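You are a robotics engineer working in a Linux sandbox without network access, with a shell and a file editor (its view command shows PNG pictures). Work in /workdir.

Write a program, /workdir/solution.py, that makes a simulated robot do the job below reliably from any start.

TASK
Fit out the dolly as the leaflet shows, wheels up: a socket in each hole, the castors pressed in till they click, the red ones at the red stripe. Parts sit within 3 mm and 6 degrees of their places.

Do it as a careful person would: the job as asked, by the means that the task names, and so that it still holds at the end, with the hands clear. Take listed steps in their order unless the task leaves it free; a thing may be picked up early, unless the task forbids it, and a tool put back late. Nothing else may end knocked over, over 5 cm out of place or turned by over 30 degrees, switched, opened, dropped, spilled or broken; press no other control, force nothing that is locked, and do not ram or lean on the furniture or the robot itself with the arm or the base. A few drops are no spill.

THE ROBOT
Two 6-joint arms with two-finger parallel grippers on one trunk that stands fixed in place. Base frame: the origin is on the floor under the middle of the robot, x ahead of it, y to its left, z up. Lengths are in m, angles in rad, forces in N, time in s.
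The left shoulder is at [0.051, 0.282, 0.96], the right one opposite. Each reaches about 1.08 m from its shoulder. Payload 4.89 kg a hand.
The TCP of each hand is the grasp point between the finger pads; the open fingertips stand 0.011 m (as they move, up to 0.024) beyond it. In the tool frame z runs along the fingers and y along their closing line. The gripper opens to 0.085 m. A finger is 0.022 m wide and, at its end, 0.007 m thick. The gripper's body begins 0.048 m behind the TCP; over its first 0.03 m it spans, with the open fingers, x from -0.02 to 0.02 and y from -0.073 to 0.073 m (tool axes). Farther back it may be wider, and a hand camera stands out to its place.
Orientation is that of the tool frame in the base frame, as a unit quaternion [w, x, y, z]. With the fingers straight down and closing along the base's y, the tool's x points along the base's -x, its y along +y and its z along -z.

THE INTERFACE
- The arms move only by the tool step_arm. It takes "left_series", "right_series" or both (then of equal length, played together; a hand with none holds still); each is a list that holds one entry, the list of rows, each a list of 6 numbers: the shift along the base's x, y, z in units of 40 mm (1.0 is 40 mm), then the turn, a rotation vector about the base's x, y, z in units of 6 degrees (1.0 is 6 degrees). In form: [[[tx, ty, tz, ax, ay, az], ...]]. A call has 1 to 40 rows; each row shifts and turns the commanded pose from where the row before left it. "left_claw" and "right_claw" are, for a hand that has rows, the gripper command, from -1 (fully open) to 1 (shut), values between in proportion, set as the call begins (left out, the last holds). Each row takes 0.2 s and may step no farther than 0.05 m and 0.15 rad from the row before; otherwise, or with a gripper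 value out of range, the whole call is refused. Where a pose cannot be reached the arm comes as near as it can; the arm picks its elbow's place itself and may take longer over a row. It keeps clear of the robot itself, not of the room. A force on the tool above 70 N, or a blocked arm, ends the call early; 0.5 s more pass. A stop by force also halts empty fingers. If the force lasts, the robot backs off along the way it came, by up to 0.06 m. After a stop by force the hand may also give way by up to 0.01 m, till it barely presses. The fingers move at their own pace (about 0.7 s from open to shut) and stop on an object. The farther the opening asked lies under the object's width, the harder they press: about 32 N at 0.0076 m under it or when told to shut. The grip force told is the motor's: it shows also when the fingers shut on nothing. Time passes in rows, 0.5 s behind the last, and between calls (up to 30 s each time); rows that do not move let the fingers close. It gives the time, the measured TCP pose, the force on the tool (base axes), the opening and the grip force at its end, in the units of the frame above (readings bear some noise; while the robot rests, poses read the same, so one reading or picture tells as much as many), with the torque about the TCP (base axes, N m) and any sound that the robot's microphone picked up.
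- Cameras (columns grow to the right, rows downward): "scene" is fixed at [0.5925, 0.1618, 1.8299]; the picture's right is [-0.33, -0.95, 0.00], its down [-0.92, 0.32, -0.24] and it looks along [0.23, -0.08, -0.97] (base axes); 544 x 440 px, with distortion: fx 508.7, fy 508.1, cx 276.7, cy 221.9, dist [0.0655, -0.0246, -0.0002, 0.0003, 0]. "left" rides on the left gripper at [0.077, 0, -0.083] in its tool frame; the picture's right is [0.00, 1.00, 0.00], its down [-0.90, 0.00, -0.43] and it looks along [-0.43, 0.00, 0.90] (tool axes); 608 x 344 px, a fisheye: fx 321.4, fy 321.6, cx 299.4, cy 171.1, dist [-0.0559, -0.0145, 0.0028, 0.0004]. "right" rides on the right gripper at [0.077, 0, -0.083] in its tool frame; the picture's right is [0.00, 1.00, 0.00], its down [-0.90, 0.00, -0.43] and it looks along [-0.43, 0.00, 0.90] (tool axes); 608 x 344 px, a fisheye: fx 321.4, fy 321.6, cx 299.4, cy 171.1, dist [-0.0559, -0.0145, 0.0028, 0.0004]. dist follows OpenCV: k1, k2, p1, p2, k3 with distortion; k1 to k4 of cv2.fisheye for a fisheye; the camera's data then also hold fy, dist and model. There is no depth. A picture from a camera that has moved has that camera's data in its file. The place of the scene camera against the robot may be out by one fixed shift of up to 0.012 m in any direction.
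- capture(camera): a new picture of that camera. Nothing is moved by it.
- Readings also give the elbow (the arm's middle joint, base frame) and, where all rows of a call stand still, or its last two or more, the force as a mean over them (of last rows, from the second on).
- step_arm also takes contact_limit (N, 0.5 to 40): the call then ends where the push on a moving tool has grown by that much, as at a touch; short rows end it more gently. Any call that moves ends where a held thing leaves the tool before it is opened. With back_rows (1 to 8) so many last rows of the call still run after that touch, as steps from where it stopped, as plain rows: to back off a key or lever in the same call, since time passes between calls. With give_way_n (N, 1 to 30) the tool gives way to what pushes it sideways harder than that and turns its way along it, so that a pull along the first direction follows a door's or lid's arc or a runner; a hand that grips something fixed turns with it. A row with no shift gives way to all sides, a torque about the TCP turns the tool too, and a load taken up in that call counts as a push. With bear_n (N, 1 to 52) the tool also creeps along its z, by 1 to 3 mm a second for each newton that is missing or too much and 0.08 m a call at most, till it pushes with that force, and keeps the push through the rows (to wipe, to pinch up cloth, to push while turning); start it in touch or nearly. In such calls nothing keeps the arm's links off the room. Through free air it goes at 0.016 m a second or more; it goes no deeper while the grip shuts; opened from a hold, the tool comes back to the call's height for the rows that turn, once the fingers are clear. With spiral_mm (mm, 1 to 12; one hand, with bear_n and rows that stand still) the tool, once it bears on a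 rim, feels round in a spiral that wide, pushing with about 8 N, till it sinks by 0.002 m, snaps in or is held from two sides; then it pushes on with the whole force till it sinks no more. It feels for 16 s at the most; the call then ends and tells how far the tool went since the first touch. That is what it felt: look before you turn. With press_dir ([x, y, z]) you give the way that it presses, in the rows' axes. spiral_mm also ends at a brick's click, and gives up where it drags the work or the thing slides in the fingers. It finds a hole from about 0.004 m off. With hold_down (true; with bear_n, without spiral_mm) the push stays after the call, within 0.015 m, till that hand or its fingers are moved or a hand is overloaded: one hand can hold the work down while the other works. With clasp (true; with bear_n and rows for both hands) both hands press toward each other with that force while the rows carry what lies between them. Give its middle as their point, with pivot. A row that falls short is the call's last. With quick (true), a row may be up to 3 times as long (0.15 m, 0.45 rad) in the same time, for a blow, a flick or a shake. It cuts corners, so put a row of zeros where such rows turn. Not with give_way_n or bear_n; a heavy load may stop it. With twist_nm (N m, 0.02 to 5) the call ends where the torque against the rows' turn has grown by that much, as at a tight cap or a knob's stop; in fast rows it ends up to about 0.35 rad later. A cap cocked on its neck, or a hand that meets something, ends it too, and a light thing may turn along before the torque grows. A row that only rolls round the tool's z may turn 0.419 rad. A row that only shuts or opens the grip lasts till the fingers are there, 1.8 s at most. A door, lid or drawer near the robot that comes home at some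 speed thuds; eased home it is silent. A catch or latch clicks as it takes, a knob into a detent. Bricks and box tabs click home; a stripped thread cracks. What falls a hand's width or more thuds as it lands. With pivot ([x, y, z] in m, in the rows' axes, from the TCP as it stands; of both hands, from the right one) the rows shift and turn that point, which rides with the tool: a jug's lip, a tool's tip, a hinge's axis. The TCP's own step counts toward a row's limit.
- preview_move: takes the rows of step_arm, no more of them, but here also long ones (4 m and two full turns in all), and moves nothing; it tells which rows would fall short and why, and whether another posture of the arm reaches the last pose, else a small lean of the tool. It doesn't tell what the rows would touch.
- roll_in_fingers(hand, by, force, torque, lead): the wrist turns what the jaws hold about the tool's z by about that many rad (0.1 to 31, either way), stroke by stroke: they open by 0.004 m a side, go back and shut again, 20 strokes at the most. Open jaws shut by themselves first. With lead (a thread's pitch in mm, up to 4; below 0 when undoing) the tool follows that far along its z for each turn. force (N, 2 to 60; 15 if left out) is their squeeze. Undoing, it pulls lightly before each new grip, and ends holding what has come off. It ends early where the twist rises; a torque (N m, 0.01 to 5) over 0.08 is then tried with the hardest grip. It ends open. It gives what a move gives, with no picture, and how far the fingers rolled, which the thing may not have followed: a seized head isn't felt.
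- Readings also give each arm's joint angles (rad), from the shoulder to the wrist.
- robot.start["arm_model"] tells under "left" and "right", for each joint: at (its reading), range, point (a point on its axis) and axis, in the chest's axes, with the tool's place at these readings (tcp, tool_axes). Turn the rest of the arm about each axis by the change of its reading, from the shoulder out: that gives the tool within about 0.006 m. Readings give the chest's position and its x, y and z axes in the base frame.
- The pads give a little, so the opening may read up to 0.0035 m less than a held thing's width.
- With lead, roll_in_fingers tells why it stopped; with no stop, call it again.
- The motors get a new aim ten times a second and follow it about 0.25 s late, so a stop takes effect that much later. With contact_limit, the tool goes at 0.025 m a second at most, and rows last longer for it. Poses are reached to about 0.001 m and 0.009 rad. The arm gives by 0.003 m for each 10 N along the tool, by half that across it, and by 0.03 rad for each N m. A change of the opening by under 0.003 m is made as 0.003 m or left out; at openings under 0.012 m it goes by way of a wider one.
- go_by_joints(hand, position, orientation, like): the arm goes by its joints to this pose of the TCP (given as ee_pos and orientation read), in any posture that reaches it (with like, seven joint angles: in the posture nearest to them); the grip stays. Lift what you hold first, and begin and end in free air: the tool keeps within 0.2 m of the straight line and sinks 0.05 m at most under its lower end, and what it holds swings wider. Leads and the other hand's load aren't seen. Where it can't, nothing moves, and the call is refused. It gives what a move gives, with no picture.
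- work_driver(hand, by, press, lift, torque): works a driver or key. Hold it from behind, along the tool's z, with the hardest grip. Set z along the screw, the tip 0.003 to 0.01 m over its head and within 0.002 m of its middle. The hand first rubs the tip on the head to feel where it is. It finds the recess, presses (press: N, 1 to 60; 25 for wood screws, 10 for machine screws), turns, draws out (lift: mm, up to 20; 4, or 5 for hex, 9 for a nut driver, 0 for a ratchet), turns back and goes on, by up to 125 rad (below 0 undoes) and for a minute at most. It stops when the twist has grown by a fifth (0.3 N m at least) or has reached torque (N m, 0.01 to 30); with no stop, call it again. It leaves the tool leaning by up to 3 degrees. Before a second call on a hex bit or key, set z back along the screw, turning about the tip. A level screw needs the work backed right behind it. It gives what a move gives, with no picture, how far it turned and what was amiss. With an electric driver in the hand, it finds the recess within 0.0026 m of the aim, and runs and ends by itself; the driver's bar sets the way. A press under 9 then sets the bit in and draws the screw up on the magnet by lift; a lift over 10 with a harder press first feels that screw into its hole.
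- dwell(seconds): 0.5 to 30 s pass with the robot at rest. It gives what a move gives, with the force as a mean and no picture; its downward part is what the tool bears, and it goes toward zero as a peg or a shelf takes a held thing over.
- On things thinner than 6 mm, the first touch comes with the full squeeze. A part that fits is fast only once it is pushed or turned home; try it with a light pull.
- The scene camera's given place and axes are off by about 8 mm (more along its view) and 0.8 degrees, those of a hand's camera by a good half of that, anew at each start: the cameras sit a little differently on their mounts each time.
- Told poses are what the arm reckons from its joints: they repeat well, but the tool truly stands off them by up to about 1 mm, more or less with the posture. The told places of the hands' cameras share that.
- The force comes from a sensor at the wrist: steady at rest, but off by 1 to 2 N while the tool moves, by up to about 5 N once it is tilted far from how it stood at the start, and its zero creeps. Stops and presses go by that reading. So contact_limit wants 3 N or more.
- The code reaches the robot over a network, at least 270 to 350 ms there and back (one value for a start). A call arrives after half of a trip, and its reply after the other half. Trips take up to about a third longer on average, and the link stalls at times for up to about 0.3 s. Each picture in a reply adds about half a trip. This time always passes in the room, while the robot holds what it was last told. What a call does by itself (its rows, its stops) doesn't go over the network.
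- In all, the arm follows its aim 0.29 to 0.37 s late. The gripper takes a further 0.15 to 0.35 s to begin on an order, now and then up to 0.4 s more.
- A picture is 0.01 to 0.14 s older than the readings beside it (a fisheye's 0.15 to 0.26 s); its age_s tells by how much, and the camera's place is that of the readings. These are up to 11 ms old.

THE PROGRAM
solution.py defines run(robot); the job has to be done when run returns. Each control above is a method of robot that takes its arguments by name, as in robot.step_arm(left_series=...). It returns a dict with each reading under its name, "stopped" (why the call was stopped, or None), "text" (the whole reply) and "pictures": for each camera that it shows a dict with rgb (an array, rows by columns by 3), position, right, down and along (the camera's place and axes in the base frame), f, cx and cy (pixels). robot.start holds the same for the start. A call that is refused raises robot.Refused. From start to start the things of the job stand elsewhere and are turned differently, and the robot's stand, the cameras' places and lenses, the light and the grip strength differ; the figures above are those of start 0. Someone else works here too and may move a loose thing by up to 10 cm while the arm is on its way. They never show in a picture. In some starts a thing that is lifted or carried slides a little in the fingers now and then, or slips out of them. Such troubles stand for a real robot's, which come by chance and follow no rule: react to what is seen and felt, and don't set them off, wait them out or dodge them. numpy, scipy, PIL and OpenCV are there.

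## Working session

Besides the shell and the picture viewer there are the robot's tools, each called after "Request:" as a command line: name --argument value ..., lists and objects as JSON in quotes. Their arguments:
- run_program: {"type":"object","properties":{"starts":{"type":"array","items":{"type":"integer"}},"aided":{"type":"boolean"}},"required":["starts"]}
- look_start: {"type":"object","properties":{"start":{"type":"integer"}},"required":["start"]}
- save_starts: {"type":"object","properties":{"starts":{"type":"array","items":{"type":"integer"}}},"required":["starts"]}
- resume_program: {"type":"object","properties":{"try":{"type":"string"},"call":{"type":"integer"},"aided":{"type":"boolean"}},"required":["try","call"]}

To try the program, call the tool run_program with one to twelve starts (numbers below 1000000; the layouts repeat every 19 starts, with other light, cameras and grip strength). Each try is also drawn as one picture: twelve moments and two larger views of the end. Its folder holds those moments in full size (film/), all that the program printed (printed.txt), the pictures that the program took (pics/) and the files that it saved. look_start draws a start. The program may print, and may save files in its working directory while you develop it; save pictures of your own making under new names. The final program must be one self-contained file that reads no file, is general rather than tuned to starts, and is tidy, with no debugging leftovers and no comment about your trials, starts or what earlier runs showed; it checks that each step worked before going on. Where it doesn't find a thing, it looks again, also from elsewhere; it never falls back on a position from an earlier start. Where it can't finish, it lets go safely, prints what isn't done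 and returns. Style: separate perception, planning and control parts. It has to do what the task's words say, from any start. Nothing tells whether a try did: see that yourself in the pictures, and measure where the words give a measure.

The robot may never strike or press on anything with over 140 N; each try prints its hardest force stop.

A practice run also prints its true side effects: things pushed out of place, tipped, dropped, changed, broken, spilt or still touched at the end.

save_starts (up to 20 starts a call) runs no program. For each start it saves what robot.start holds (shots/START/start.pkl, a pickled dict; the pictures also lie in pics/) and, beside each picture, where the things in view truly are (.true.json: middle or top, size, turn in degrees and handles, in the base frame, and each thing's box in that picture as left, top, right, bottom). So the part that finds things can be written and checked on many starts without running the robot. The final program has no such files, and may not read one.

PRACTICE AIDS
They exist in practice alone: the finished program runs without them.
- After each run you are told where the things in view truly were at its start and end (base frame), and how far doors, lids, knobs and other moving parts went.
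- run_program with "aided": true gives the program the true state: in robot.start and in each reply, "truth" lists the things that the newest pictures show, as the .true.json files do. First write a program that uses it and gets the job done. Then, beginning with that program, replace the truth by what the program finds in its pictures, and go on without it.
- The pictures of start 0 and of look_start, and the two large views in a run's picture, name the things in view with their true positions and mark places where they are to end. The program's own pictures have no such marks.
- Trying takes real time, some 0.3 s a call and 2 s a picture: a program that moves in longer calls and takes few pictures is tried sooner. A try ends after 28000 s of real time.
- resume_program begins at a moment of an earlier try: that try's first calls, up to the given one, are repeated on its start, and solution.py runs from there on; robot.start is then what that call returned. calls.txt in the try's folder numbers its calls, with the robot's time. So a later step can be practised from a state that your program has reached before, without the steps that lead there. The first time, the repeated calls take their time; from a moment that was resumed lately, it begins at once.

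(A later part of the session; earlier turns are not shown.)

```bash
cd /workdir && sed -n 325,371p src/a_models.py; sed -n 1,335p src/b_perception.py
```

```text
# The hand, in the tool's frame.
WIDE_OPEN = 0.085
CAMERA_MOUNT = frame(unit(np.array([[0, 1, 0], [-0.9028, 0, -0.43], [-0.43, 0, 0.9028]])).T,
                     (0.077, 0, -0.083))


def fingertip(opening):
    """How far beyond the tool's origin the fingers end; they swing forward as they shut."""
    return np.sqrt(0.0575 ** 2 - (opening / 2 - 0.0055) ** 2) - 0.033


@lru_cache(maxsize=None)
def hand_blocks(millimetres):
    """Boxes round the +y half of the hand at that opening, the pad first."""
    y, z = millimetres / 2000, fingertip(millimetres / 1000)
    return np.array([block((-0.011, 0.011), (y, y + 0.007), (z - 0.0375, z)),
                     block((-0.009, 0.009), (y + 0.005, y + 0.0135), (z - 0.04, z - 0.006)),
                     block((-0.015, 0.015), (y, y + 0.031), (z - 0.056, z - 0.037)),
                     block((-0.02, 0.02), (0, max(0.065, y + 0.031)), (-0.1, z - 0.052)),
                     block((-0.038, 0.038), (0, 0.038), (-0.2, -0.098)),
                     block((0.038, 0.096), (0, 0.015), (-0.12, -0.078)),
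                     block((-0.054, -0.03), (0, 0.015), (-0.117, -0.079))])


def both_halves(boxes):
    return [corners(box) * (1, side, 1) for box in boxes for side in (-1, 1)]


@lru_cache(maxsize=None)
def hand_corners(millimetres):
    return np.concatenate(both_halves(hand_blocks(millimetres)))


@lru_cache(maxsize=None)
def pad_shape(millimetres):
    return Shape([Solid(points, GREY) for points in both_halves(hand_blocks(millimetres)[:1])])


@lru_cache(maxsize=None)
def finger_shape(millimetres):
    """All that the fingers may cover in their own camera's picture."""
    margin = np.array([[-0.0015, -0.0005, 0], [0.0015, 0.002, 0.0015]])
    boxes = hand_blocks(millimetres)[:4] + margin
    boxes[3, 0, 1] = 0.011  # the camera looks through between the fingers' links
    return Shape([Solid(points, DARK, spacing=0.1) for points in both_halves(boxes)])


# =====================================================================================
# Perception
# =====================================================================================

class Camera:
    """A lens and, for a hand's camera, its best known place on the tool."""

    def __init__(self, picture):
        self.focal = np.array([picture["f"], picture["fy"]], np.float32)
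        self.middle = np.array([picture["cx"], picture["cy"]], np.float32)
        self.size = np.array(picture["rgb"].shape[1::-1])
        self.fisheye = picture["model"] == "fisheye"
        self.bend = [float(k) for k in picture["dist"]]
        self.mount = CAMERA_MOUNT
        self.mat_hue = np.zeros(3, np.float32)
        self.clarity = 1.0  # the share of the board's edges that its pictures bear out

    def spread(self, angle):
        """How far from the middle, in focal lengths, a ray at that angle to the axis lands."""
        k = self.bend
        if self.fisheye:
            square = angle * angle
            return angle * (1 + square * (k[0] + square * (k[1] + square * (k[2] + square * k[3]))))
        square = np.tan(angle) ** 2
        return np.tan(angle) * (1 + square * (k[0] + square * (k[1] + square * k[4])))

    def pixels(self, points):
        aside = np.hypot(points[..., 0], points[..., 1]) + 1e-9
        angle = np.minimum(np.arctan2(aside, points[..., 2]), 1.4 if self.fisheye else 0.8)
        return points[..., :2] * (self.spread(angle) / aside)[..., None] * self.focal + self.middle

    def covers(self, pixels, margin):
        return ((pixels > margin) & (pixels < self.size - 1 - margin)).all(-1)

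    @cached_property
    def rays(self):
        """The direction of every pixel of the picture at half size, row after row."""
        rows, columns = np.indices(self.size[::-1] // 2).reshape(2, -1)
        flat = (2 * np.c_[columns, rows] + 0.5 - self.middle) / self.focal
        angles = np.linspace(0, 1.4, 700)
        angle = np.interp(length(flat), self.spread(angles), angles)
        return np.c_[unit(flat) * np.sin(angle)[:, None], np.cos(angle)]


def sample(image, pixels):
    """An image's values between its pixels; zero outside."""
    pixels = pixels.astype(np.float32).reshape(-1, pixels.shape[-2], 2)
    strips = [cv2.remap(image, pixels[first:first + 30000], None, cv2.INTER_LINEAR)
              for first in range(0, len(pixels), 30000)]
    return np.concatenate(strips)


class View:
    """A picture with the pose of the tool that carried its camera: as told, and as found."""

    def __init__(self, camera, picture, tool_place=None, opening=WIDE_OPEN):
        u, _, vt = np.linalg.svd(np.array([picture[axis] for axis in ("right", "down", "along")]).T)
        self.told = frame(u @ vt, picture["position"]) @ inverse(CAMERA_MOUNT)
        if tool_place is not None:
            self.told[:3, 3] = tool_place
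        self.camera, self.tool, self.millimetres = camera, self.told, round(opening * 1000)
        self.rgb = picture["rgb"]

    @property
    def pose(self):
        return self.tool @ self.camera.mount

    @cached_property
    def tones(self):
        return cv2.GaussianBlur(np.sqrt(self.rgb.astype(np.float32) / 255), (0, 0), 0.6)

    @cached_property
    def greenness(self):
        """1 on the mat, -1 on other things."""
        red, green, blue = cv2.split(cv2.GaussianBlur(self.rgb.astype(np.float32), (0, 0), 0.8) + 6)
        return np.clip((green / np.maximum(red, blue) - 1.08) / 0.07, -1, 1)

    @cached_property
    def grain(self):
        """The direction across the edges near each pixel, as a doubled angle's cosine and sine."""
        dx, dy = (cv2.Sobel(self.tones, cv2.CV_32F, *order) / 8 for order in ((1, 0), (0, 1)))
        doubled = np.dstack([(dx * dx - dy * dy).sum(-1), (2 * dx * dy).sum(-1)])
        return cv2.GaussianBlur(doubled / (length(doubled)[..., None] + 0.02 ** 2), (0, 0), 1.8)

    @cached_property
    def hues(self):
        """At half size, the logarithms of red to green, of blue to green, and of green."""
        small = cv2.resize(self.rgb.astype(np.float32), None, fx=0.5, fy=0.5,
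                           interpolation=cv2.INTER_AREA)
        red, green, blue = cv2.split(np.log(small + 6))
        return np.dstack([red - green, blue - green, green])

    def pixels(self, points):
        return self.camera.pixels(moved(inverse(self.pose), points))

    def shown_edges(self, shape, pose, screens):
        """Indices of the shape's edge points in this picture; screens are (shape, pose) pairs."""
        eye = self.pose[:3, 3]
        shown = shape.outline(spot(inverse(pose), eye))
        shown = shown[self.camera.covers(self.pixels(moved(pose, shape.edge_points[shown])), 7)]
        if shape is not pad_shape(self.millimetres):
            screens = [*screens, (finger_shape(self.millimetres), self.tool)]
        for screen, screen_pose in screens:
            if screen is not shape or not np.allclose(screen_pose, pose, atol=0.02):
                back = inverse(screen_pose)
                shown = shown[~screen.hides(spot(back, eye),
                                            moved(back @ pose, shape.edge_points[shown]))]
        return shown

    def match_edges(self, points, tangents, reach, image):
        """Look across each edge (in the camera's frame) for the picture's edge within `reach`.

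        Gives the directions across, the distances in pixels, and how clear each edge is (0 to 1).
        """
        pixels = self.camera.pixels(points)
        along = unit(self.camera.pixels(points + 1e-4 * tangents) - pixels)
        across = along[:, ::-1] * (-1, 1)
        steps = np.arange(-reach - 1, reach + 1.1, 0.5)
        tracks = pixels[:, None] + steps[:, None] * across[:, None]
        profile = np.mean([sample(image, tracks + k * along[:, None]) for k in (-1, 0, 1)], 0)
        slope = length((profile[:, 2:] - profile[:, :-2]).reshape(len(points), len(steps) - 2, -1))
        peak = (slope[:, 1:-1] >= slope[:, 2:]) & (slope[:, 1:-1] > slope[:, :-2])
        merit = peak * np.minimum(slope[:, 1:-1], 0.08) * np.exp(-(steps[2:-2] / reach) ** 2)
        best, every = merit.argmax(1), np.arange(len(points))
        before, top, after = (slope[every, best + k] for k in range(3))
        between = 0.25 * (before - after) / np.minimum(before - 2 * top + after, -1e-9)
        clearness = np.clip((top - 0.012) / 0.04, 0, 1) * peak.any(1)
        return across, steps[2:-2][best] + np.clip(between, -0.5, 0.5), clearness


def fit_edges(targets, arrange, spread, reaches, screens=(), green_only=False):
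    """Find the numbers, expected within `spread` of zero, that lay the shapes on their edges.

    Targets are (view, shape) pairs; arrange(numbers) gives each shape's pose in its camera's frame.
    Returns the numbers and, per target, the count of edge points shown and of those borne out.
    """
    spread = np.maximum(spread, 1e-7)
    numbers = np.zeros(len(spread))
    for reach in reaches:
        poses = arrange(numbers)
        rates = np.array([arrange(numbers + 1e-6 * step) - poses
                          for step in np.eye(len(spread))])[:, :, :3] / 1e-6
        rows, misses, weights = [np.zeros((0, len(spread)))], [[]], [[]]
        counts = np.zeros(len(targets), int)
        for k, ((view, shape), pose) in enumerate(zip(targets, poses)):
            shown = view.shown_edges(shape, view.pose @ pose, screens)
            counts[k] = len(shown)
            if not len(shown):
                continue
            points = moved(pose, shape.edge_points[shown])
            image = view.greenness / 10 if green_only else view.tones
            across, miss, clearness = view.match_edges(
                points, shape.edge_tangents[shown] @ pose[:3, :3].T, reach, image)
            drifts = view.camera.pixels(points + 1e-5 * np.eye(3)[:, None])
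            pull = ((drifts - view.camera.pixels(points)) * across).sum(-1).T / 1e-5
            levers = pull[:, :, None] * np.c_[shape.edge_points[shown], np.ones(len(shown))][:, None]
            rows.append(levers.reshape(-1, 12) @ rates[:, k].reshape(-1, 12).T)
            misses.append(miss)
            weights.append(clearness)
        rows, misses, weights = map(np.concatenate, (rows, misses, weights))
        step = np.zeros(len(spread))
        for _ in range(8):
            trust = weights / (1 + (3 * (misses - rows @ step) / reach) ** 2) ** 2
            normal = rows.T @ (rows * trust[:, None]) + np.diag(spread ** -2.0)
            step = np.linalg.solve(normal, rows.T @ (trust * misses) - numbers / spread ** 2)
        numbers = numbers + step
    support = np.sqrt(weights) * np.exp(-(misses - rows @ step) ** 2)
    owner = np.repeat(np.arange(len(targets)), counts)
    return numbers, counts, np.bincount(owner, support, len(targets))


def climb(score, poses, spread, rounds, centre=np.zeros(3), brood=24):
    """Random hill climbing of many poses at once. Rounds are (size of step, poses kept)."""
    for scale, kept in rounds:
        steps = RANDOM.normal(size=(len(poses), brood, 6)) * spread * scale
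        steps *= np.linspace(0, 1.3, brood)[:, None]
        tried = poses[:, None] @ twist(steps, centre)
        marks = score(tried.reshape(-1, 4, 4), scale).reshape(len(poses), brood)
        order = np.argsort(-marks.max(1))[:kept]
        poses, marks = tried[order, marks[order].argmax(1)], marks[order].max(1)
    return poses, marks


def find_board(views, near=None):
    """The board's rough pose from where the pictures are green, and how well they agree."""
    grid = np.array(list(product(np.arange(-0.465, 0.47, 0.015), np.arange(-0.205, 0.21, 0.015))))
    reach, colour = Shape(BOARD.solids + DECK.solids).cast(
        np.c_[grid, np.ones(len(grid))], np.broadcast_to(-Z, (len(grid), 3)))
    points = np.c_[grid, np.where(np.isfinite(reach), 1 - reach, 0)].astype(np.float32)
    signs = np.where(np.isfinite(reach) & (colour == GREEN), 1.0, -1.0)

    def score(poses, scale):
        chosen = slice(None, None, 5 if scale > 0.3 else 1)
        total = 0
        for view in views:
            local = moved((inverse(view.pose) @ poses).astype(np.float32), points[chosen])
            image = cv2.GaussianBlur(view.greenness, (0, 0), 1 + 8 * scale)
            total = total + sample(image, view.camera.pixels(local)) @ signs[chosen]
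        return total / len(signs[chosen]) / len(views)

    guesses = np.array(list(product(np.arange(0.6, 1.11, 0.1), np.arange(-0.3, 0.31, 0.1),
                                    (0.65, 0.75, 0.85), np.array([-120, -90, -60]) * DEGREE)))
    poses = shift(guesses[:, :3]) @ turn(Z, guesses[:, 3])
    poses = poses[np.argsort(-score(poses, 1))[:30]] if near is None else np.array([near] * 12)
    rounds = [(1, 20), (1, 14), (0.7, 10), (0.5, 8), (0.35, 4), (0.25, 3), (0.15, 2)]
    rounds += [(0.1, 1), (0.07, 1), (0.05, 1), (0.03, 1)]
    poses, marks = climb(score, poses, np.array([0.04, 0.04, 0.04, 0, 0, 0.12]), rounds)
    return poses[0], marks[0]


def find_deck(views, board):
    """The deck's pose in its stops: the way round that puts the stripe where red shows."""
    def redness(pose):
        points = moved(pose, np.linspace(*(STRIPE_BLOCK.mean(0) + np.outer((-1, 1), 0.04 * Y)), 9))
        tones = np.concatenate([sample(view.tones, view.pixels(points))[0] for view in views])
        return (tones[:, 0] + tones[:, 2] - 2 * tones[:, 1]).sum()
    return max([board, board @ turn(Z, np.pi)], key=redness)


TOOL_SPREAD = np.array([0.0006] * 3 + [0.0012] * 3)
DECK_SPREAD = np.array([0.0007, 0.0007, 0, 0, 0, 0.005])


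def calibrate(views, board, deck):
    """Measure the board, the deck and the cameras' mounts together, and correct the views.

    Returns the poses of the board and of the deck.
    """
    cameras = list(dict.fromkeys(view.camera for view in views))
    stages = [(True, (20, 14, 10, 6), 0.02), (False, (5, 3), 0.005), (False, (5, 3, 2, 2), 0.002)]
    for stage, (green_only, reaches, doubt) in enumerate(stages):
        with_pads = stage == len(stages) - 1

        def unpack(numbers):
            steps = twist(numbers.reshape(-1, 6))
            mounts = {camera: camera.mount @ step for camera, step in zip(cameras, steps[2:])}
            tools = [view.told @ step for view, step in zip(views, steps[2 + len(cameras):])]
            return board @ steps[0], board @ steps[0] @ inverse(board) @ deck @ steps[1], mounts, tools

        def arrange(numbers):
            new_board, new_deck, mounts, tools = unpack(numbers)
            back = inverse(np.array([mounts[view.camera] for view in views]))
            seen = back @ inverse(np.array(tools))
            return np.concatenate([seen @ new_board, seen @ new_deck] + [back] * with_pads)

        targets = [(view, shape) for shape in (BOARD, DECK) for view in views]
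        targets += [(view, pad_shape(view.millimetres)) for view in views] * with_pads
        spread = np.concatenate([doubt * np.array([1, 1, 1, 0, 0, 2]), DECK_SPREAD * with_pads]
                                + [np.full(6, min(doubt, 0.006))] * len(cameras)
                                + [TOOL_SPREAD] * len(views))
        numbers, shown, borne = fit_edges(targets, arrange, spread, reaches,
                                          [(BOARD, board), (DECK, deck)], green_only)
        board, deck, mounts, tools = unpack(numbers)
        for camera in cameras:
            camera.mount = mounts[camera]
    for view, tool in zip(views, tools):
        view.tool = tool
    for camera in cameras:
        own = [view.camera is camera for view, _ in targets]
        camera.clarity = borne[own].sum() / (shown[own].sum() + 1)
        camera.mat_hue = np.median(np.concatenate(
            [view.hues[view.greenness[::2, ::2] > 0.9] for view in views if view.camera is camera]), 0)
    return board, deck


# How each colour looks beside the mat: blobs of (share, middle, spread) in the terms of View.hues.
LOOKS = {
    GREEN: [(0.8, (0, 0, 0), (0.025, 0.025, 0.15)), (0.2, (0.02, 0, -0.4), (0.04, 0.04, 0.35))],
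    WOOD: [(0.7, (0.42, -0.2, 0.3), (0.035, 0.06, 0.17)), (0.3, (0.4, -0.2, -0.3), (0.05, 0.09, 0.35))],
    RED: [(0.7, (1.17, 0.05, -0.65), (0.2, 0.08, 0.4)), (0.3, (1.2, 0.03, -1.6), (0.22, 0.1, 0.4))],
    GREY: [(0.7, (0.21, 0.17, 0.18), (0.025, 0.03, 0.17)), (0.3, (0.21, 0.12, -0.25), (0.05, 0.06, 0.35))],
    DARK: [(1, (0.24, 0.14, -0.5), (0.04, 0.04, 0.28))],
    STEEL: [(0.7, (0.22, 0.14, 0.35), (0.03, 0.04, 0.28)), (0.3, (0.24, 0.02, -0.2), (0.11, 0.11, 0.45))],
    WHITE: [(0.45, (0.22, 0.1, 0.72), (0.03, 0.03, 0.11)), (0.3, (0.23, 0.09, 0.3), (0.04, 0.05, 0.3)),
            (0.25, (0.19, 0.13, 0.72), (0.06, 0.08, 0.15))],
    HOLE: [(0.5, (0.22, 0.1, -0.2), (0.04, 0.05, 0.4)), (0.5, (0.33, -0.2, -0.8), (0.17, 0.22, 0.45))],
    BENCH: [(0.9, (0.21, 0.13, 0.49), (0.02, 0.025, 0.07)), (0.1, (0.2, 0.13, 0.2), (0.025, 0.03, 0.2))],
    UNKNOWN: [(0.7, (0.23, 0.1, 0.5), (0.05, 0.08, 0.25)), (0.3, (0.35, 0, -0.3), (0.25, 0.2, 0.7))]}


class Evidence:
    """For one view, how much better each colour explains a pixel than the things known so far."""

    def __init__(self, view, screens):
        self.view = view
        self.to_camera = inverse(view.pose)
        self.depth = np.full(view.hues.shape[:2], np.inf, np.float32)
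        self.expected = np.full(view.hues.shape[:2], UNKNOWN)
        for shape, pose in screens:
            self.draw(shape, pose)
        self.draw(finger_shape(view.millimetres), view.tool)
        self.depth[view.hues[..., 2] < np.log(9)] = 0
        hues = self.evenly_lit(view.hues - view.camera.mat_hue)
        self.fits = np.log(1.5 + np.array([
            sum(share / np.prod(spread) * np.exp(-0.5 * (((hues - middle) / spread) ** 2).sum(-1))
                for share, middle, spread in LOOKS[colour]) / 16 for colour in sorted(LOOKS)],
            np.float32))
        self.weigh()

    def draw(self, shape, pose):
        back = inverse(pose) @ self.view.pose
        reach, colour = shape.cast(back[:3, 3], self.view.camera.rays @ back[:3, :3].T)
        nearer = reach < self.depth.ravel()
        self.depth.ravel()[nearer], self.expected.ravel()[nearer] = reach[nearer], colour[nearer]

    def evenly_lit(self, hues):
        """Take out broad light and shade, as the mat, the wood and the bench show them."""
        usual = np.array([LOOKS[colour][0][1] for colour in sorted(LOOKS)], np.float32)
        bare = np.isin(self.expected, (GREEN, WOOD, BENCH))
        excess, light = hues - usual[self.expected], 0
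        for tolerance in ((0.1, 0.1, 0.6), (0.06, 0.06, 0.2)):
            trust = bare * np.exp(-0.5 * (((excess - light) / tolerance) ** 2).sum(-1))
            sums = np.dstack([excess * trust[..., None], trust]).astype(np.float32)
            sums = cv2.GaussianBlur(sums, (0, 0), 14)
            light = sums[..., :3] / (sums[..., 3:] + 0.03)
        return hues - light

    def weigh(self):
        known = np.take_along_axis(self.fits, self.expected[None], 0)
        self.sharp = np.clip(self.fits - known, -2.5, 2.5) / 2.5
        self.sharp[:, self.depth == 0] = 0
        self.soft = np.array([cv2.GaussianBlur(layer, (0, 0), 1.3) for layer in self.sharp])

    def explain(self, part):
        self.draw(part.kind.shape, part.pose)
        self.weigh()

    def look_up(self, points):
        """Row and column of points in the camera's frame, and whether they could show there."""
        pixels = self.view.camera.pixels(points)
        inside = self.view.camera.covers(pixels, 1)
        column, row = np.moveaxis(((pixels + 0.5) / 2 * inside[..., None]).astype(np.int32), -1, 0)
        return row, column, inside & (length(points) < self.depth[row, column] + 0.002)
```

```bash
cd /workdir && cat src/e_job.py
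```

```text
# =====================================================================================
# The job
# =====================================================================================

class Setback(Exception):
    """A move did not go as planned. The job frees the hand, looks again and goes on."""


class Impasse(Exception):
    """With what is known of the bench, there is no next move."""


# Views as (how far out on the arm's own side, how far ahead, distance, lean, roll).
SURVEY = [(0.3, -0.02, 0.32, 0, 0), (0.3, 0, 0.31, 0, 90), (0.27, 0, 0.3, 20, 155),
          (0.28, 0, 0.31, 0, -90), (0.08, 0, 0.3, 15, 0)]
WIDER_SURVEY = [(0.45, -0.1, 0.3, 0, 45), (0.45, 0.08, 0.3, 15, -45), (0.4, 0, 0.33, 10, 135),
                (0.25, 0.13, 0.3, 20, 60), (0.15, 0.1, 0.3, 20, -60), (0.15, -0.12, 0.3, 0, 120)]
INSPECTION = [(0.1, 0, 0.27, 5, 0), (0.1, 0, 0.27, 15, 90), (0.08, 0, 0.27, 15, -110)]


@dataclass(eq=False)
class Step:
    """One part to be fitted: a kind, and which of that kind's places."""
    kind: Kind
    index: int
    clicked: bool = False


class Job:
    MOST_MOVES, MOST_IMPASSES = 70, 3

    def __init__(self, robot):
        self.robot = robot
        self.arms = [Arm(robot, side) for side in ("left", "right")]
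        self.scene = None
        self.steps = [Step(kind, index) for kind in KINDS for index in range(kind.count)]
        self.shunned = []  # poses of the tool at which a grasp has failed
        self.trouble_spot = None

    def do(self):
        self.find_everything()
        inspected, impasses = False, 0
        for _ in range(self.MOST_MOVES):
            self.heed_pops()
            step = next((step for step in self.steps if not self.is_done(step)), None)
            if step is None and inspected:
                return
            inspected = step is None
            try:
                self.inspect() if step is None else self.advance(step)
            except Setback as setback:
                print(f"Looking again: {setback}.")
                self.free_hand()
                self.look_again()
            except Impasse as impasse:
                impasses += 1
                if impasses > self.MOST_IMPASSES:
                    raise
                print(f"Searching the whole bench: {impasse}.")
                self.search_afresh()
        raise Impasse("too many attempts have failed")

    def finish(self):
        """Leave the hands empty and clear, and tell what is not done."""
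        if self.scene is not None:
            self.free_hand()
            self.rest()
        for step in self.steps:
            if self.scene is None or not self.is_done(step):
                print(f"Not done: {step.kind.name} {step.index + 1} of {step.kind.count}.")

    # What is done

    def place_of(self, step):
        return self.scene.places(step.kind)[step.index]

    def part_at(self, kind, place):
        """The part of that kind that stands in the hole of a place, if any."""
        return next((part for part in self.scene.parts if part.kind is kind
                     and Station(kind, place, in_hole=True).shares_hole_with(part.pose)), None)

    def is_done(self, step):
        place = self.place_of(step)
        part = self.part_at(step.kind, place)
        if part is None or length(part.pose[:3, 3] - place[:3, 3]) > 0.0025:
            return False
        if step.kind is SOCKET:
            return tilt(part.pose[:3, 2]) < 5 * DEGREE
        return step.clicked and length(turn_between(part.pose, place)) < 5.5 * DEGREE

    def heed_pops(self):
        """A pop tells that a castor near the hand has come out of its click."""
        for place, step in product([place for arm in self.arms for place in arm.heard("pop")], self.steps):
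            step.clicked &= bool(length(self.place_of(step)[:3, 3] - place) > 0.12)

    # Moving about

    def room(self, without=None):
        return Room(self.scene.board, [part for part in self.scene.parts if part is not without])

    def use(self, arm):
        """Only one arm is over the bench at a time."""
        if arm is not self.arm:
            self.rest()
            self.arm = arm

    def arms_in_turn(self):
        return sorted(self.arms, key=lambda arm: arm is not self.arm)

    def rest(self):
        if not self.travel(resting_pose(self.arm.chain)):
            self.arm.feel_to(shift(0.08 * Z) @ self.arm.pose)
            self.travel(resting_pose(self.arm.chain))

    def path_to(self, goal, opening=None):
        arm = self.arm
        return find_path(arm.chain, self.room(), arm.pose, goal, max(arm.opening, opening or 0), arm.load)

    def travel(self, goal, opening=None):
        """Take a free way to a pose; the opening, if given, is set before. True on arrival."""
        arm = self.arm
        if opening is None and arm.is_at(goal):
            return True
        path = self.path_to(goal, opening)
        pace = {} if arm.load is None else {"stride": 0.025, "swing": 0.1}
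        return path is not None and arm.follow(path, opening=opening, **pace) and arm.is_at(goal)

    # Looking

    def look(self):
        """A view from where the hand is, which also tells how the arm's readings are off there."""
        view = self.scene.register(self.arm.view(), self.arm.load)
        self.arm.drift = view.told @ inverse(view.tool)
        return view

    def visit(self, arm, wishes):
        """Bring the arm's camera to each of the wished views that it can reach."""
        self.use(arm)
        for aside, ahead, *wish in wishes:
            target = spot(self.scene.board, np.array([-aside * arm.chain.sign, ahead, 0.01]))
            if any(self.travel(pose) for pose in viewpoints(arm.chain, self.room(), target, *wish)[:5]):
                if arm.opening < WIDE_OPEN - 0.005:
                    arm.grip(WIDE_OPEN)
                yield arm

    def find_everything(self):
        """Find the board from afar, measure it and the cameras from near by, and find the parts."""
        views = [View(Camera(picture), picture) for picture in self.robot.start["pictures"].values()]
        for nod in (0.3, 0.45, 0.6):
            for arm in self.arms:
                arm.go(resting_pose(arm.chain))
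            board, agreement = find_board(views)
            if agreement > 0.15:
                self.scene = Scene(board, board)
                views = [arm.view() for each in self.arms for arm in self.visit(each, SURVEY)]
                board = find_board(views, near=board)[0]
                board, deck = calibrate(views, board, find_deck(views, board))
                if all(view.camera.clarity > 0.45 for view in views):
                    self.scene = Scene(board, deck)
                    self.scene.update(views)
                    return self.search(views, [WIDER_SURVEY])
                self.rest()
            self.scene, views = None, self.views_from_afar(nod)
        raise Impasse("the deck was not found")

    def views_from_afar(self, nod):
        """The fixed camera's view, and those of the raised hands, nodding toward the bench."""
        for arm in self.arms:
            arm.camera.mount = CAMERA_MOUNT
            arm.go(shift(0.06 * Z) @ resting_pose(arm.chain) @ turn(Y, -nod))
        picture = self.robot.capture(camera="scene")["pictures"]["scene"]
        return [View(Camera(picture), picture)] + [arm.view() for arm in self.arms]

    def search(self, views, surveys):
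        """Go on looking, with either arm, until all the parts are found."""
        for wishes, arm in product(surveys, self.arms_in_turn()):
            if len(self.scene.parts) < len(self.steps):
                views += [self.look() for _ in self.visit(arm, wishes)]
                self.scene.update(views)

    def look_again(self):
        """Look round the spot where things went wrong, and farther if a part is still missing."""
        x, y, _ = spot(inverse(self.scene.board), self.trouble_spot)
        wishes = [(-x * self.arm.chain.sign, y, 0.28, lean, roll)
                  for lean, roll in ((0, 0), (10, 100), (10, -100))]
        views = [self.look() for _ in self.visit(self.arm, wishes)]
        self.scene.update(views)
        self.search(views, [SURVEY, WIDER_SURVEY])

    def search_afresh(self):
        """Forget what is known of the loose parts, and find them anew."""
        views = [self.look() for arm in self.arms_in_turn() for _ in self.visit(arm, SURVEY + WIDER_SURVEY)]
        self.scene.parts = [part for part in self.scene.parts if part not in self.loose_parts()]
        self.shunned.clear()
        self.scene.update(views)

    def inspect(self):
        views = [self.look() for arm in self.arms_in_turn() for _ in self.visit(arm, INSPECTION)]
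        self.scene.update(views)
        self.search(views, [SURVEY, WIDER_SURVEY])

    # Choosing the next move

    def loose_parts(self):
        fitted = [self.part_at(step.kind, self.place_of(step)) for step in self.steps if self.is_done(step)]
        return [part for part in self.scene.parts if part not in fitted]

    def route(self, part, goals, stops):
        return Route([arm.chain for arm in self.arms], self.room(part), part, goals, stops, self.shunned)

    def resting_places(self, part):
        """Where a part may be put down on its way."""
        room, holes = self.room(part), moved(self.scene.board, CASTOR_RACK_HOLES)
        return standing_stations(part.kind, room, holes) + list(lying_stations(part, room))

    def choose_route(self, step):
        """The best way to get on with a step, or else to make room for it."""
        kind, place = step.kind, self.place_of(step)
        standing, loose = self.part_at(kind, place), self.loose_parts()
        wanted = [standing] if standing else [part for part in loose if part.kind is kind]
        parts = [part for part in wanted
                 if not any(other is not part and hinders(other, kind, place) for other in loose)]
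        awkward = [part for part in loose if part not in parts or stands_on_edge(part)]
        route = (self.route_to_place(place, parts, roundabout=False)
                 or self.route_to_place(place, parts, roundabout=True)
                 or self.route_to_clear([place[:3, 3]] + [part.centre for part in wanted], awkward))
        if route is None:
            trouble = "cannot be brought to its place" if wanted else "is not to be seen"
            raise Impasse(f"a {kind.name} {trouble}")
        return route

    def route_to_place(self, place, parts, roundabout):
        """A way for one of the parts: an easy one by its own hole alone, or any by other stops too."""
        routes = []
        for part in parts:
            is_socket = part.kind is SOCKET
            goal = Station(part.kind, place, in_hole=True, drop=0.011 * is_socket, pressed=not is_socket)
            stops = standing_stations(part.kind, self.room(part), [place[:3, 3]])
            routes.append(self.route(part, [goal], stops + (self.resting_places(part) if roundabout else [])))
        return min((route for route in routes if route.cost < (np.inf if roundabout else 4)), default=None,
                   key=lambda route: route.cost + 5 * length(route.part.centre - place[:3, 3]))

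    def route_to_clear(self, spots, parts):
        """A way to move off one of the parts that lies near one of the spots, if there is any."""
        for place, part in sorted(product(spots, parts), key=lambda pair: length(pair[0] - pair[1].centre)):
            if length(part.centre - place) < 0.1:
                goals = [station for station in self.resting_places(part)
                         if all(length(station.pose[:3, 3] - other) > 0.115 for other in spots)]
                route = self.route(part, goals, []) if goals else None
                if route is not None and np.isfinite(route.cost):
                    return route
        return None

    # Handling a part

    def advance(self, step):
        """Bring a part one move nearer to the step's place."""
        step.clicked = False
        route = self.choose_route(step)
        self.use(self.arms[route.arm])
        self.arm.heard("snap")
        self.take(route)
        station = self.swivel(route) if route.in_socket else None
        if station is None:
            self.lift(route)
            station = self.deliver(route)
        if station.pressed:
            seated = self.arm.drift @ station.pose @ inverse(self.arm.load.pose)
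            step.clicked = self.arm.press_to_click(seated[2, 3])
        self.leave(station)

    def take(self, route):
        arm, part = self.arm, route.part
        self.trouble_spot = part.centre
        room, grasp = self.room(part), route.grasp
        opening = best_opening(room, part.pose @ grasp, route.width)
        self.shunned.append(part.pose @ grasp)
        if not self.travel(part.pose @ grasp @ shift(-BACK_OFF * Z), opening):
            raise Setback(f"the hand did not get to the {part.kind.name}")
        tool = part.pose @ grasp
        if not self.scene.confirm(part, self.look()):
            self.scene.parts.remove(part)
            raise Setback(f"the {part.kind.name} is not where it was")
        tool = arm.drift @ same_grasp(part, tool, grasp)
        if not (arm.feel_to(tool @ shift(-0.04 * Z)) and arm.feel_to(tool, stride=0.004)):
            raise Setback(f"the fingers met something on their way round the {part.kind.name}")
        arm.grip(0)
        if abs(arm.opening - route.width) > 0.004:
            arm.grip(opening)
            raise Setback(f"the fingers did not shut on the {part.kind.name} as they should")
        self.shunned.pop()
        self.scene.parts.remove(part)
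        arm.load = Part(part.kind, inverse(arm.pose) @ arm.drift @ part.pose)

    def check_load(self, route):
        """Make sure that the part is still held and, where the grasp lets it show, measure how."""
        arm = self.arm
        self.trouble_spot = arm.pose[:3, 3]
        arm.grip(0)
        if not arm.holds:
            raise Setback(f"the {arm.load.kind.name} has left the fingers")
        if route.exact:
            pose = self.scene.find_held(arm.load, self.look())
            if pose is None:
                raise Setback(f"it does not show how the {arm.load.kind.name} is held")
            arm.load.pose = pose

    def lift(self, route):
        top = shift(LIFT * Z) @ self.arm.pose
        for _ in range(3):
            free = self.arm.feel_to(top, 12)
            self.check_load(route)
            if free:
                return
        raise Setback(f"the {self.arm.load.kind.name} does not come free")

    def swivel(self, route):
        """Turn a castor that stands in its socket toward its final direction, if the arm can.

        Gives the station that it has been turned to, or None.
        """
        arm, goal, room = self.arm, route.goals[0], self.room()
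        axis_point = spot(arm.drift, goal.pose[:3, 3])

        def way_to(station):
            wanted = arm.drift @ station.pose @ inverse(arm.load.pose)
            return swivel_path(arm.chain, room, arm.pose, wanted, axis_point, arm.opening)

        options = route.destinations(arm.chain, room, arm.load)
        stations = [station for cost, station, _ in options if goal.shares_hole_with(station.pose)
                    and (station is goal or cost < options[0][0] + 0.8)]
        station = next((station for station in stations if way_to(station) is not None), None)
        for _ in range(3):
            path = None if station is None else way_to(station)
            if path is None:
                return None
            arm.follow(path, stride=0.01, swing=0.1)
            self.check_load(route)
            if abs(turn_between(arm.pose @ arm.load.pose, arm.drift @ station.pose)[2]) < 2 * DEGREE:
                return station
        raise Setback("the castor does not turn as it should")

    def hover_over_station(self, route):
        """Carry the part to just above the best station for it.

        Gives the station and the pose in which the part is to be let go there.
        """
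        arm, kind = self.arm, self.arm.load.kind
        for _ in range(4):
            options = route.destinations(arm.chain, self.room(), arm.load)[:6]
            station, tool = next(((station, tool) for _, station, tool in options
                                  if self.path_to(station.hover @ tool) is not None), (None, None))
            if station is None:
                break
            pose = tool @ arm.load.pose
            arrived = self.travel(station.hover @ tool)
            self.check_load(route)
            if arrived and kind.discord(tool @ arm.load.pose, pose) < 0.004:
                return station, pose
        raise Setback(f"the {kind.name} cannot be put in as it is held")

    def deliver(self, route):
        """Carry the part to a station, and lower it there."""
        arm, kind = self.arm, self.arm.load.kind
        for _ in range(3):
            station, pose = self.hover_over_station(route)
            tool = arm.drift @ pose @ inverse(arm.load.pose)
            arm.feel_to(shift(-0.006 * Z) @ station.hover @ tool)
            if not station.in_hole:
                arm.feel_to(shift(-0.003 * Z) @ tool, 4, 0.0025)
                return station
            seated = tool[2, 3] + station.pose[2, 3] - pose[2, 3]
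            if arm.lower_into(tool[2, 3], inside=seated + (0.0125 if kind is SOCKET else 0.007)):
                return station
            arm.feel_to(shift(((station.hover @ tool)[2, 3] - arm.height) * Z) @ arm.pose, 12)
            self.check_load(route)
        raise Setback(f"the {kind.name} does not go into its hole")

    def let_go(self):
        """Open the fingers just enough, and draw them back."""
        arm = self.arm
        true_pose = inverse(arm.drift) @ arm.pose
        arm.grip(best_opening(self.room(), true_pose, arm.opening))
        arm.load = None
        arm.feel_to(arm.pose @ shift(-BACK_OFF * Z), 10)

    def leave(self, station):
        """Let go of the part at a station, and see that it stays there."""
        arm = self.arm
        pose = inverse(arm.drift) @ arm.pose @ arm.load.pose
        if station.in_hole:
            pose = frame(turn(Z, np.arctan2(pose[1, 0], pose[0, 0]))[:3, :3], station.pose[:3, 3])
        part = Part(arm.load.kind, pose)
        self.trouble_spot = part.centre
        self.let_go()
        self.scene.parts.append(part)
        if not station.in_hole:
            self.look_again()
        elif not self.scene.confirm(part, self.look()):
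            self.scene.parts.remove(part)
            raise Setback(f"the {part.kind.name} does not show where it was left")

    def free_hand(self):
        """Put down whatever the hand still holds, as gently as may be, and draw back."""
        arm = self.arm
        if arm.holds:
            room = self.room()
            for ground in free_spots(room):
                below = moved(arm.pose @ arm.load.pose, arm.load.kind.shape.skin)
                hover = shift(ground + 0.04 * Z - [*below.mean(0)[:2], below[:, 2].min()]) @ arm.pose
                if self.travel(hover):
                    break
            arm.feel_to(shift(-0.15 * Z) @ arm.pose, 4, 0.004)
            self.trouble_spot = arm.pose[:3, 3]
            self.let_go()
        elif arm.height < self.scene.board[2, 3] + 0.11:
            arm.feel_to(arm.pose @ shift(-0.05 * Z), 10)
        arm.load = None


def run(robot):
    job = Job(robot)
    try:
        job.do()
    except (Impasse, robot.Refused) as reason:
        print(f"Stopping: {reason}.")
    job.finish()
```

```bash
cd /workdir && ls runs/022_start117 runs/022_start130; cat runs/022_start117/log.txt | cut -c1-150 | head -120
```

```text
runs/022_start117:
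calls.txt
film
film.png
log.txt
pics
printed.txt
shots.pkl
solution.py

runs/022_start130:
calls.txt
film
film.png
log.txt
pics
printed.txt
shots.pkl
solution.py
    red castor [0.324 0.112 0.024] 0.70 0.50 rests
    red castor [ 0.356 -0.032  0.024] 0.72 0.49 rests
    grey castor [-0.364 -0.064  0.024] 0.78 0.88 rests
    grey castor [-0.3    0.04   0.072] 0.61 0.63 rests
    socket [-0.196 -0.088  0.024] 0.69 0.83 rests
    socket [0.252 0.032 0.024] 0.72 0.78 rests
    socket [-0.212  0.04   0.024] 0.74 0.76 rests
    socket [ 0.252 -0.104  0.032] 0.72 0.78 rests
LAY socket (0.475, -0.06) 1.612486042466026
#23 t60 take socket [ 254. -104.   26.] right cost 1.6 w28 lean 30
    still socket 0.2 0.82
         err [-0.3 -0.1 -1. ] yaw 0 tilt 0/0 reg [-0.3  0.3 -0.4]
    held 0.3 0.62
         err [-0.1  0.1 -0.9] yaw 0 tilt 0/0 | before err [-0.1 -0.  -1.2] yaw 0 tilt 0/0
    held 0.1 0.53
         err [-0.1 -0.4 -1.2] yaw 0 tilt 72/72 | before err [-0.1 -0.4 -1.2] yaw 0 tilt 72/72
    #36 r [ 0.7445 -0.4986  0.7689] F [-0.8, -1.4, 0.6] w 0.0272 stopped in row 10 (right hand): the force on the tool changed by as mu []
LAY socket (-0.47, 0.05) 1.725255129229946
#39 t125 take socket [-215.   40.   26.] left cost 1.7 w28 lean 30
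    still socket 0.4 0.88
         err [ 0.1 -0.  -1.1] yaw 0 tilt 0/0 reg [-0.4 -0.6 -0.6]
    held 0.2 0.61
         err [-0.2 -0.1 -0.4] yaw 0 tilt 0/0 | before err [-0.2  0.1 -0.4] yaw 0 tilt 0/0
    held 0.2 0.61
         err [ 0.5  0.6 -0.4] yaw 0 tilt 71/72 | before err [ 0.7  0.5 -0.4] yaw 0 tilt 72/72
    #53 l [0.838  0.4523 0.7697] F [-0.5, 0.1, -1.5] w 0.0268 stopped in row 10 (left hand): the force on the tool changed by as muc []
LAY grey castor (-0.48, -0.1) 2.0086419753086417
#55 t169 take grey castor [-361.  -59.   16.] left cost 2.0 w72 lean 14
    still grey castor 1.7 0.76
         err [ 0.1 -0.2 -0.8] yaw 0 tilt 91/91 reg [-0.1 -0.2  0.1]
    #66 l [0.7099 0.4919 0.7662] F [0.0, -0.2, -0.3] w 0.072 stopped in row 10 (left hand): the force on the tool changed by as muc []
    grey castor [-0.3    0.04   0.072] 0.49 0.66 rests
    grey castor [-0.46  -0.096 -0.   ] 0.20 0.43 
    grey castor [-0.436 -0.088  0.016] 0.20 0.43 
    grey castor [-0.356 -0.176  0.072] 0.09 0.41 
    grey castor [-0.172 -0.2    0.008] 0.23 0.23 rests
    grey castor [-0.356 -0.2    0.056] 0.10 0.35 
    grey castor [-0.484 -0.112 -0.   ] 0.20 0.46 
    socket [-0.196 -0.088  0.032] 0.68 0.83 rests
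    socket [-0.404 -0.152 -0.   ] 0.53 0.52 
    socket [-0.34  -0.152 -0.   ] 0.64 0.54 
    socket [-0.38  -0.152  0.016] 0.64 0.60 
    socket [-0.292 -0.152 -0.   ] 0.88 0.60 
    socket [-0.564 -0.056  0.088] 0.07 0.60 
    socket [-0.444 -0.104 -0.   ] 0.18 0.45 
    still grey castor 1.2 0.58
    still socket 0.5 0.70
    red castor [0.332 0.12  0.016] 0.69 0.52 rests
    red castor [ 0.356 -0.032  0.024] 0.72 0.47 rests
    grey castor [-0.46  -0.096 -0.   ] 0.20 0.48 
    grey castor [-0.436 -0.088  0.016] 0.22 0.46 
    grey castor [-0.356 -0.176  0.072] 0.09 0.42 
    grey castor [ 0.18  -0.2    0.008] 0.15 0.32 rests
    grey castor [ 0.172 -0.16   0.088] 0.23 0.52 
    grey castor [-0.172 -0.2    0.008] 0.24 0.27 rests
    socket [0.252 0.032 0.024] 0.71 0.77 rests
    socket [ 0.476 -0.056 -0.   ] 0.68 0.64 rests
    socket [-0.404 -0.152 -0.   ] 0.55 0.59 
    socket [-0.34  -0.152 -0.   ] 0.65 0.51 
    socket [-0.38  -0.152  0.016] 0.71 0.72 
    socket [-0.564 -0.056  0.088] 0.16 0.61 
    socket [-0.292 -0.152 -0.   ] 0.60 0.46 
    socket [-0.444 -0.104 -0.   ] 0.18 0.44 
    still grey castor 1.5 0.59
    still red castor 0.1 0.70
    still red castor 0.0 0.72
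    still socket 0.7 0.72
    still socket 0.9 0.70
    still socket 0.1 0.68
    grey castor [-0.164 -0.2    0.064] 0.17 0.28 rests
    grey castor [-0.516 -0.104 -0.   ] 0.30 0.35 
    grey castor [ 0.18  -0.2    0.008] 0.20 0.41 rests
    grey castor [-0.436 -0.088  0.008] 0.23 0.28 
    grey castor [ 0.172 -0.16   0.088] 0.25 0.47 
    grey castor [-0.492 -0.112 -0.   ] 0.16 0.21 
    socket [-0.404 -0.152 -0.   ] 0.55 0.57 
    socket [-0.34  -0.152 -0.   ] 0.56 0.58 
    socket [-0.468  0.048  0.008] 0.30 0.20 
    socket [-0.38  -0.152  0.016] 0.49 0.47 
    socket [-0.292 -0.152 -0.   ] 1.05 0.81 
    socket [-0.316 -0.152  0.016] 0.60 0.54 
    still grey castor 1.4 0.59
    still red castor 0.4 0.70
    still red castor 0.1 0.69
    still socket 0.6 0.72
    still socket 0.6 0.72
    still socket 0.2 0.70
    grey castor [ 0.164 -0.2    0.056] 0.12 0.37 rests
    grey castor [-0.164 -0.2    0.064] 0.18 0.24 rests
    grey castor [-0.516 -0.104 -0.   ] 0.26 0.32 
    grey castor [ 0.18  -0.184  0.08 ] 0.10 0.34 
    grey castor [-0.436 -0.088  0.008] 0.20 0.28 
    grey castor [-0.492 -0.112 -0.   ] 0.19 0.28 
    socket [-0.404 -0.152 -0.   ] 0.57 0.57 
    socket [-0.34  -0.152 -0.   ] 0.57 0.58 
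    socket [-0.468  0.048  0.008] 0.37 0.20 
    socket [-0.38  -0.152  0.016] 0.54 0.37 
    socket [-0.292 -0.152 -0.   ] 1.01 0.69 
    socket [-0.316 -0.152  0.016] 0.57 0.50 
#117 t404 take socket [-195.  -89.   26.] left cost 0.9 w28 lean 10
    still socket 0.3 0.78
         err [ 0.1  0.  -0.9] yaw 0 tilt 0/0 reg [-0.1 -0.5 -0.4]
    held 0.5 0.59
         err [ 0.  -0.6 -1. ] yaw 0 tilt 1/1 | before err [ 0.3 -0.7 -1.2] yaw 0 tilt 0/1
    held 0.1 0.58
         err [ 0.3  0.3 -1.1] yaw 0 tilt 0/1 | before err [ 0.3  0.3 -1.1] yaw 0 tilt 0/1
    lowered True calls 1 left -1.7 [-0.1 -0.2]
    leave hole [-108.   66.   28.] lean 10 F [-0.6 -0.5  0.1]
    still socket 0.5 0.80
         err [ 0.2 -0.1 -1.1] yaw 0 tilt 0/0 reg [-0.4 -0.4 -0.6]
#134 t453 take socket [252.  31.  26.] right cost 0.9 w28 lean 10
    still socket 0.4 0.76
         err [-0.2 -0.3 -1. ] yaw 0 tilt 0/0 reg [ 0.8  0.8 -0. ]
    held 1.5 0.55
         err [0.6 0.  0. ] yaw 0 tilt 1/2 | before err [ 1.5  0.2 -0.8] yaw 0 tilt 0/2
    held 0.2 0.58
         err [ 0.3  1.  -0.5] yaw 0 tilt 0/1 | before err [ 0.4  1.1 -0.5] yaw 0 tilt 0/1
    lowered True calls 1 left -2.0 [0.3 0.2]
    leave hole [108.  66.  28.] lean 10 F [ 0.2  0.4 -0.3]
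    still socket 0.5 0.73
```

```bash
cd /workdir && cat dev/t_run.py; ls runs/022_start117/pics | head -80; sed -n 1,100p runs/022_start117/calls.txt | cut -c1-100 | grep -n capture
```

```text
# rebuilds a run's first survey from its saved pictures
import json,os
from t_col import *
def pic(f):
    p=json.load(open(f[:-3]+'json')); p['rgb']=cv2.imread(f)[:,:,::-1].copy(); return p
def survey(run,more=0):
    d=glob.glob('/workdir/runs/%s'%run)[0]; fs=sorted(glob.glob(d+'/pics/*.png'))
    start={f.split('_')[-1][:-4]:pic(f) for f in fs[:3]}; cams={k:Camera(p) for k,p in start.items()}
    sides=[f.split('_')[-1][:-4] for f in fs[3:]]; n=sides.index('right'); n+=min(5,next((i for i,s in enumerate(sides[n:]) if s!='right'),5))
    V=[View(cams[s],pic(f)) for s,f in zip(sides[:n+more],fs[3:])]
    c=d+'/cal2.pkl'
    if not os.path.exists(c):
        B,m=find_board([View(Camera(p),p) for p in start.values()]); B=B1=find_board(V[:n],B)[0]; B,D=calibrate(V[:n],B,find_deck(V[:n],B)); q=min(c.clarity for c in cams.values())
        0 and print(run,'rough',((B1-B)[:3,3]*1000).round(),'%.2f'%q,flush=True)
        pickle.dump((B,D,q,{h:(k.mount,k.mat_hue,k.clarity) for h,k in cams.items()},[v.tool for v in V[:n]]),open(c,'wb'))
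    B,D,q,M,T=pickle.load(open(c,'rb'))
    for h in cams: cams[h].mount,cams[h].mat_hue,cams[h].clarity=M[h]
    for v,t in zip(V,T): v.tool=t
    S=Scene(B,D)
    for v in V[n:]: S.register(v)
    return S,V,q
def crops(S,kind,pose,V,scale=5,size=240):
    return [cv2.getRectSubPix(draw(v,[(kind.shape,pose)],scale,S.screens()),(size,size),tuple((v.pixels(spot(pose,kind.shape.middle)[None])[0]+.5)*scale)) for v in V]
if __name__=='__main__':
    S,V,q=survey(sys.argv[1]); print(q)
    place=spot(S.board,np.array(eval(sys.argv[2]))); near=views_of(place,V); E=[Evidence(v,S.screens()) for v in near]
    r=S.read_spot(SOCKET,place,E); print(r.edges,r.colours,(inverse(S.board)@r.pose)[:3,2:].T*[[1],[1000]])
    for e in E:
        p,n,b=measure(SOCKET,r.pose,[e.view],S.screens(),FREE_SPREAD/100); ev,a=e.rate(SOCKET.shape,r.pose[None],None,True)
        u=(e.view.pixels(moved(r.pose,np.array([[.01,0,.009],[0,.01,.009]])))/2).round().astype(int)
        print(n,b/n,ev/a,(e.view.hues-e.view.camera.mat_hue)[u[:,1],u[:,0]].ravel(),e.view.rgb[u[0,1]*2,u[0,0]*2])
    sheet(crops(S,SOCKET,r.pose,near),'/workdir/v/a.png',5,1)
000_left.json
000_left.png
000_right.json
000_right.png
000_scene.json
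000_scene.png
005_left.json
005_left.png
008_left.json
008_left.png
010_left.json
010_left.png
013_left.json
013_left.png
015_left.json
015_left.png
019_right.json
019_right.png
022_right.json
022_right.png
024_right.json
024_right.png
027_right.json
027_right.png
029_right.json
029_right.png
032_right.json
032_right.png
040_right.json
040_right.png
044_right.json
044_right.png
054_left.json
054_left.png
062_left.json
062_left.png
067_left.json
067_left.png
075_left.json
075_left.png
091_left.json
091_left.png
093_left.json
093_left.png
096_left.json
096_left.png
098_left.json
098_left.png
101_left.json
101_left.png
106_right.json
106_right.png
108_right.json
108_right.png
111_right.json
111_right.png
113_right.json
113_right.png
115_right.json
115_right.png
119_left.json
119_left.png
121_left.json
121_left.png
123_left.json
123_left.png
126_left.json
126_left.png
128_left.json
128_left.png
130_left.json
130_left.png
134_right.json
134_right.png
136_right.json
136_right.png
138_right.json
138_right.png
141_right.json
141_right.png
4:4 9.5 s capture
6:6 14.0 s capture
8:8 17.9 s capture
10:10 26.7 s capture
12:12 31.2 s capture
15:15 39.1 s capture
17:17 43.6 s capture
19:19 47.5 s capture
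21:21 56.3 s capture
23:23 60.8 s capture
25:25 82.9 s capture
31:31 97.6 s capture
34:34 107.1 s capture
41:41 130.0 s capture
47:47 144.5 s capture
51:51 157.9 s capture
57:57 174.3 s capture
70:70 211.4 s capture
72:72 216.0 s capture
74:74 220.0 s capture
76:76 228.8 s capture
78:78 233.3 s capture
82:82 255.4 s capture
84:84 260.0 s capture
86:86 264.0 s capture
88:88 272.8 s capture
90:90 277.3 s capture
93:93 298.9 s capture
95:95 303.4 s capture
97:97 310.4 s capture
99:99 314.6 s capture
```

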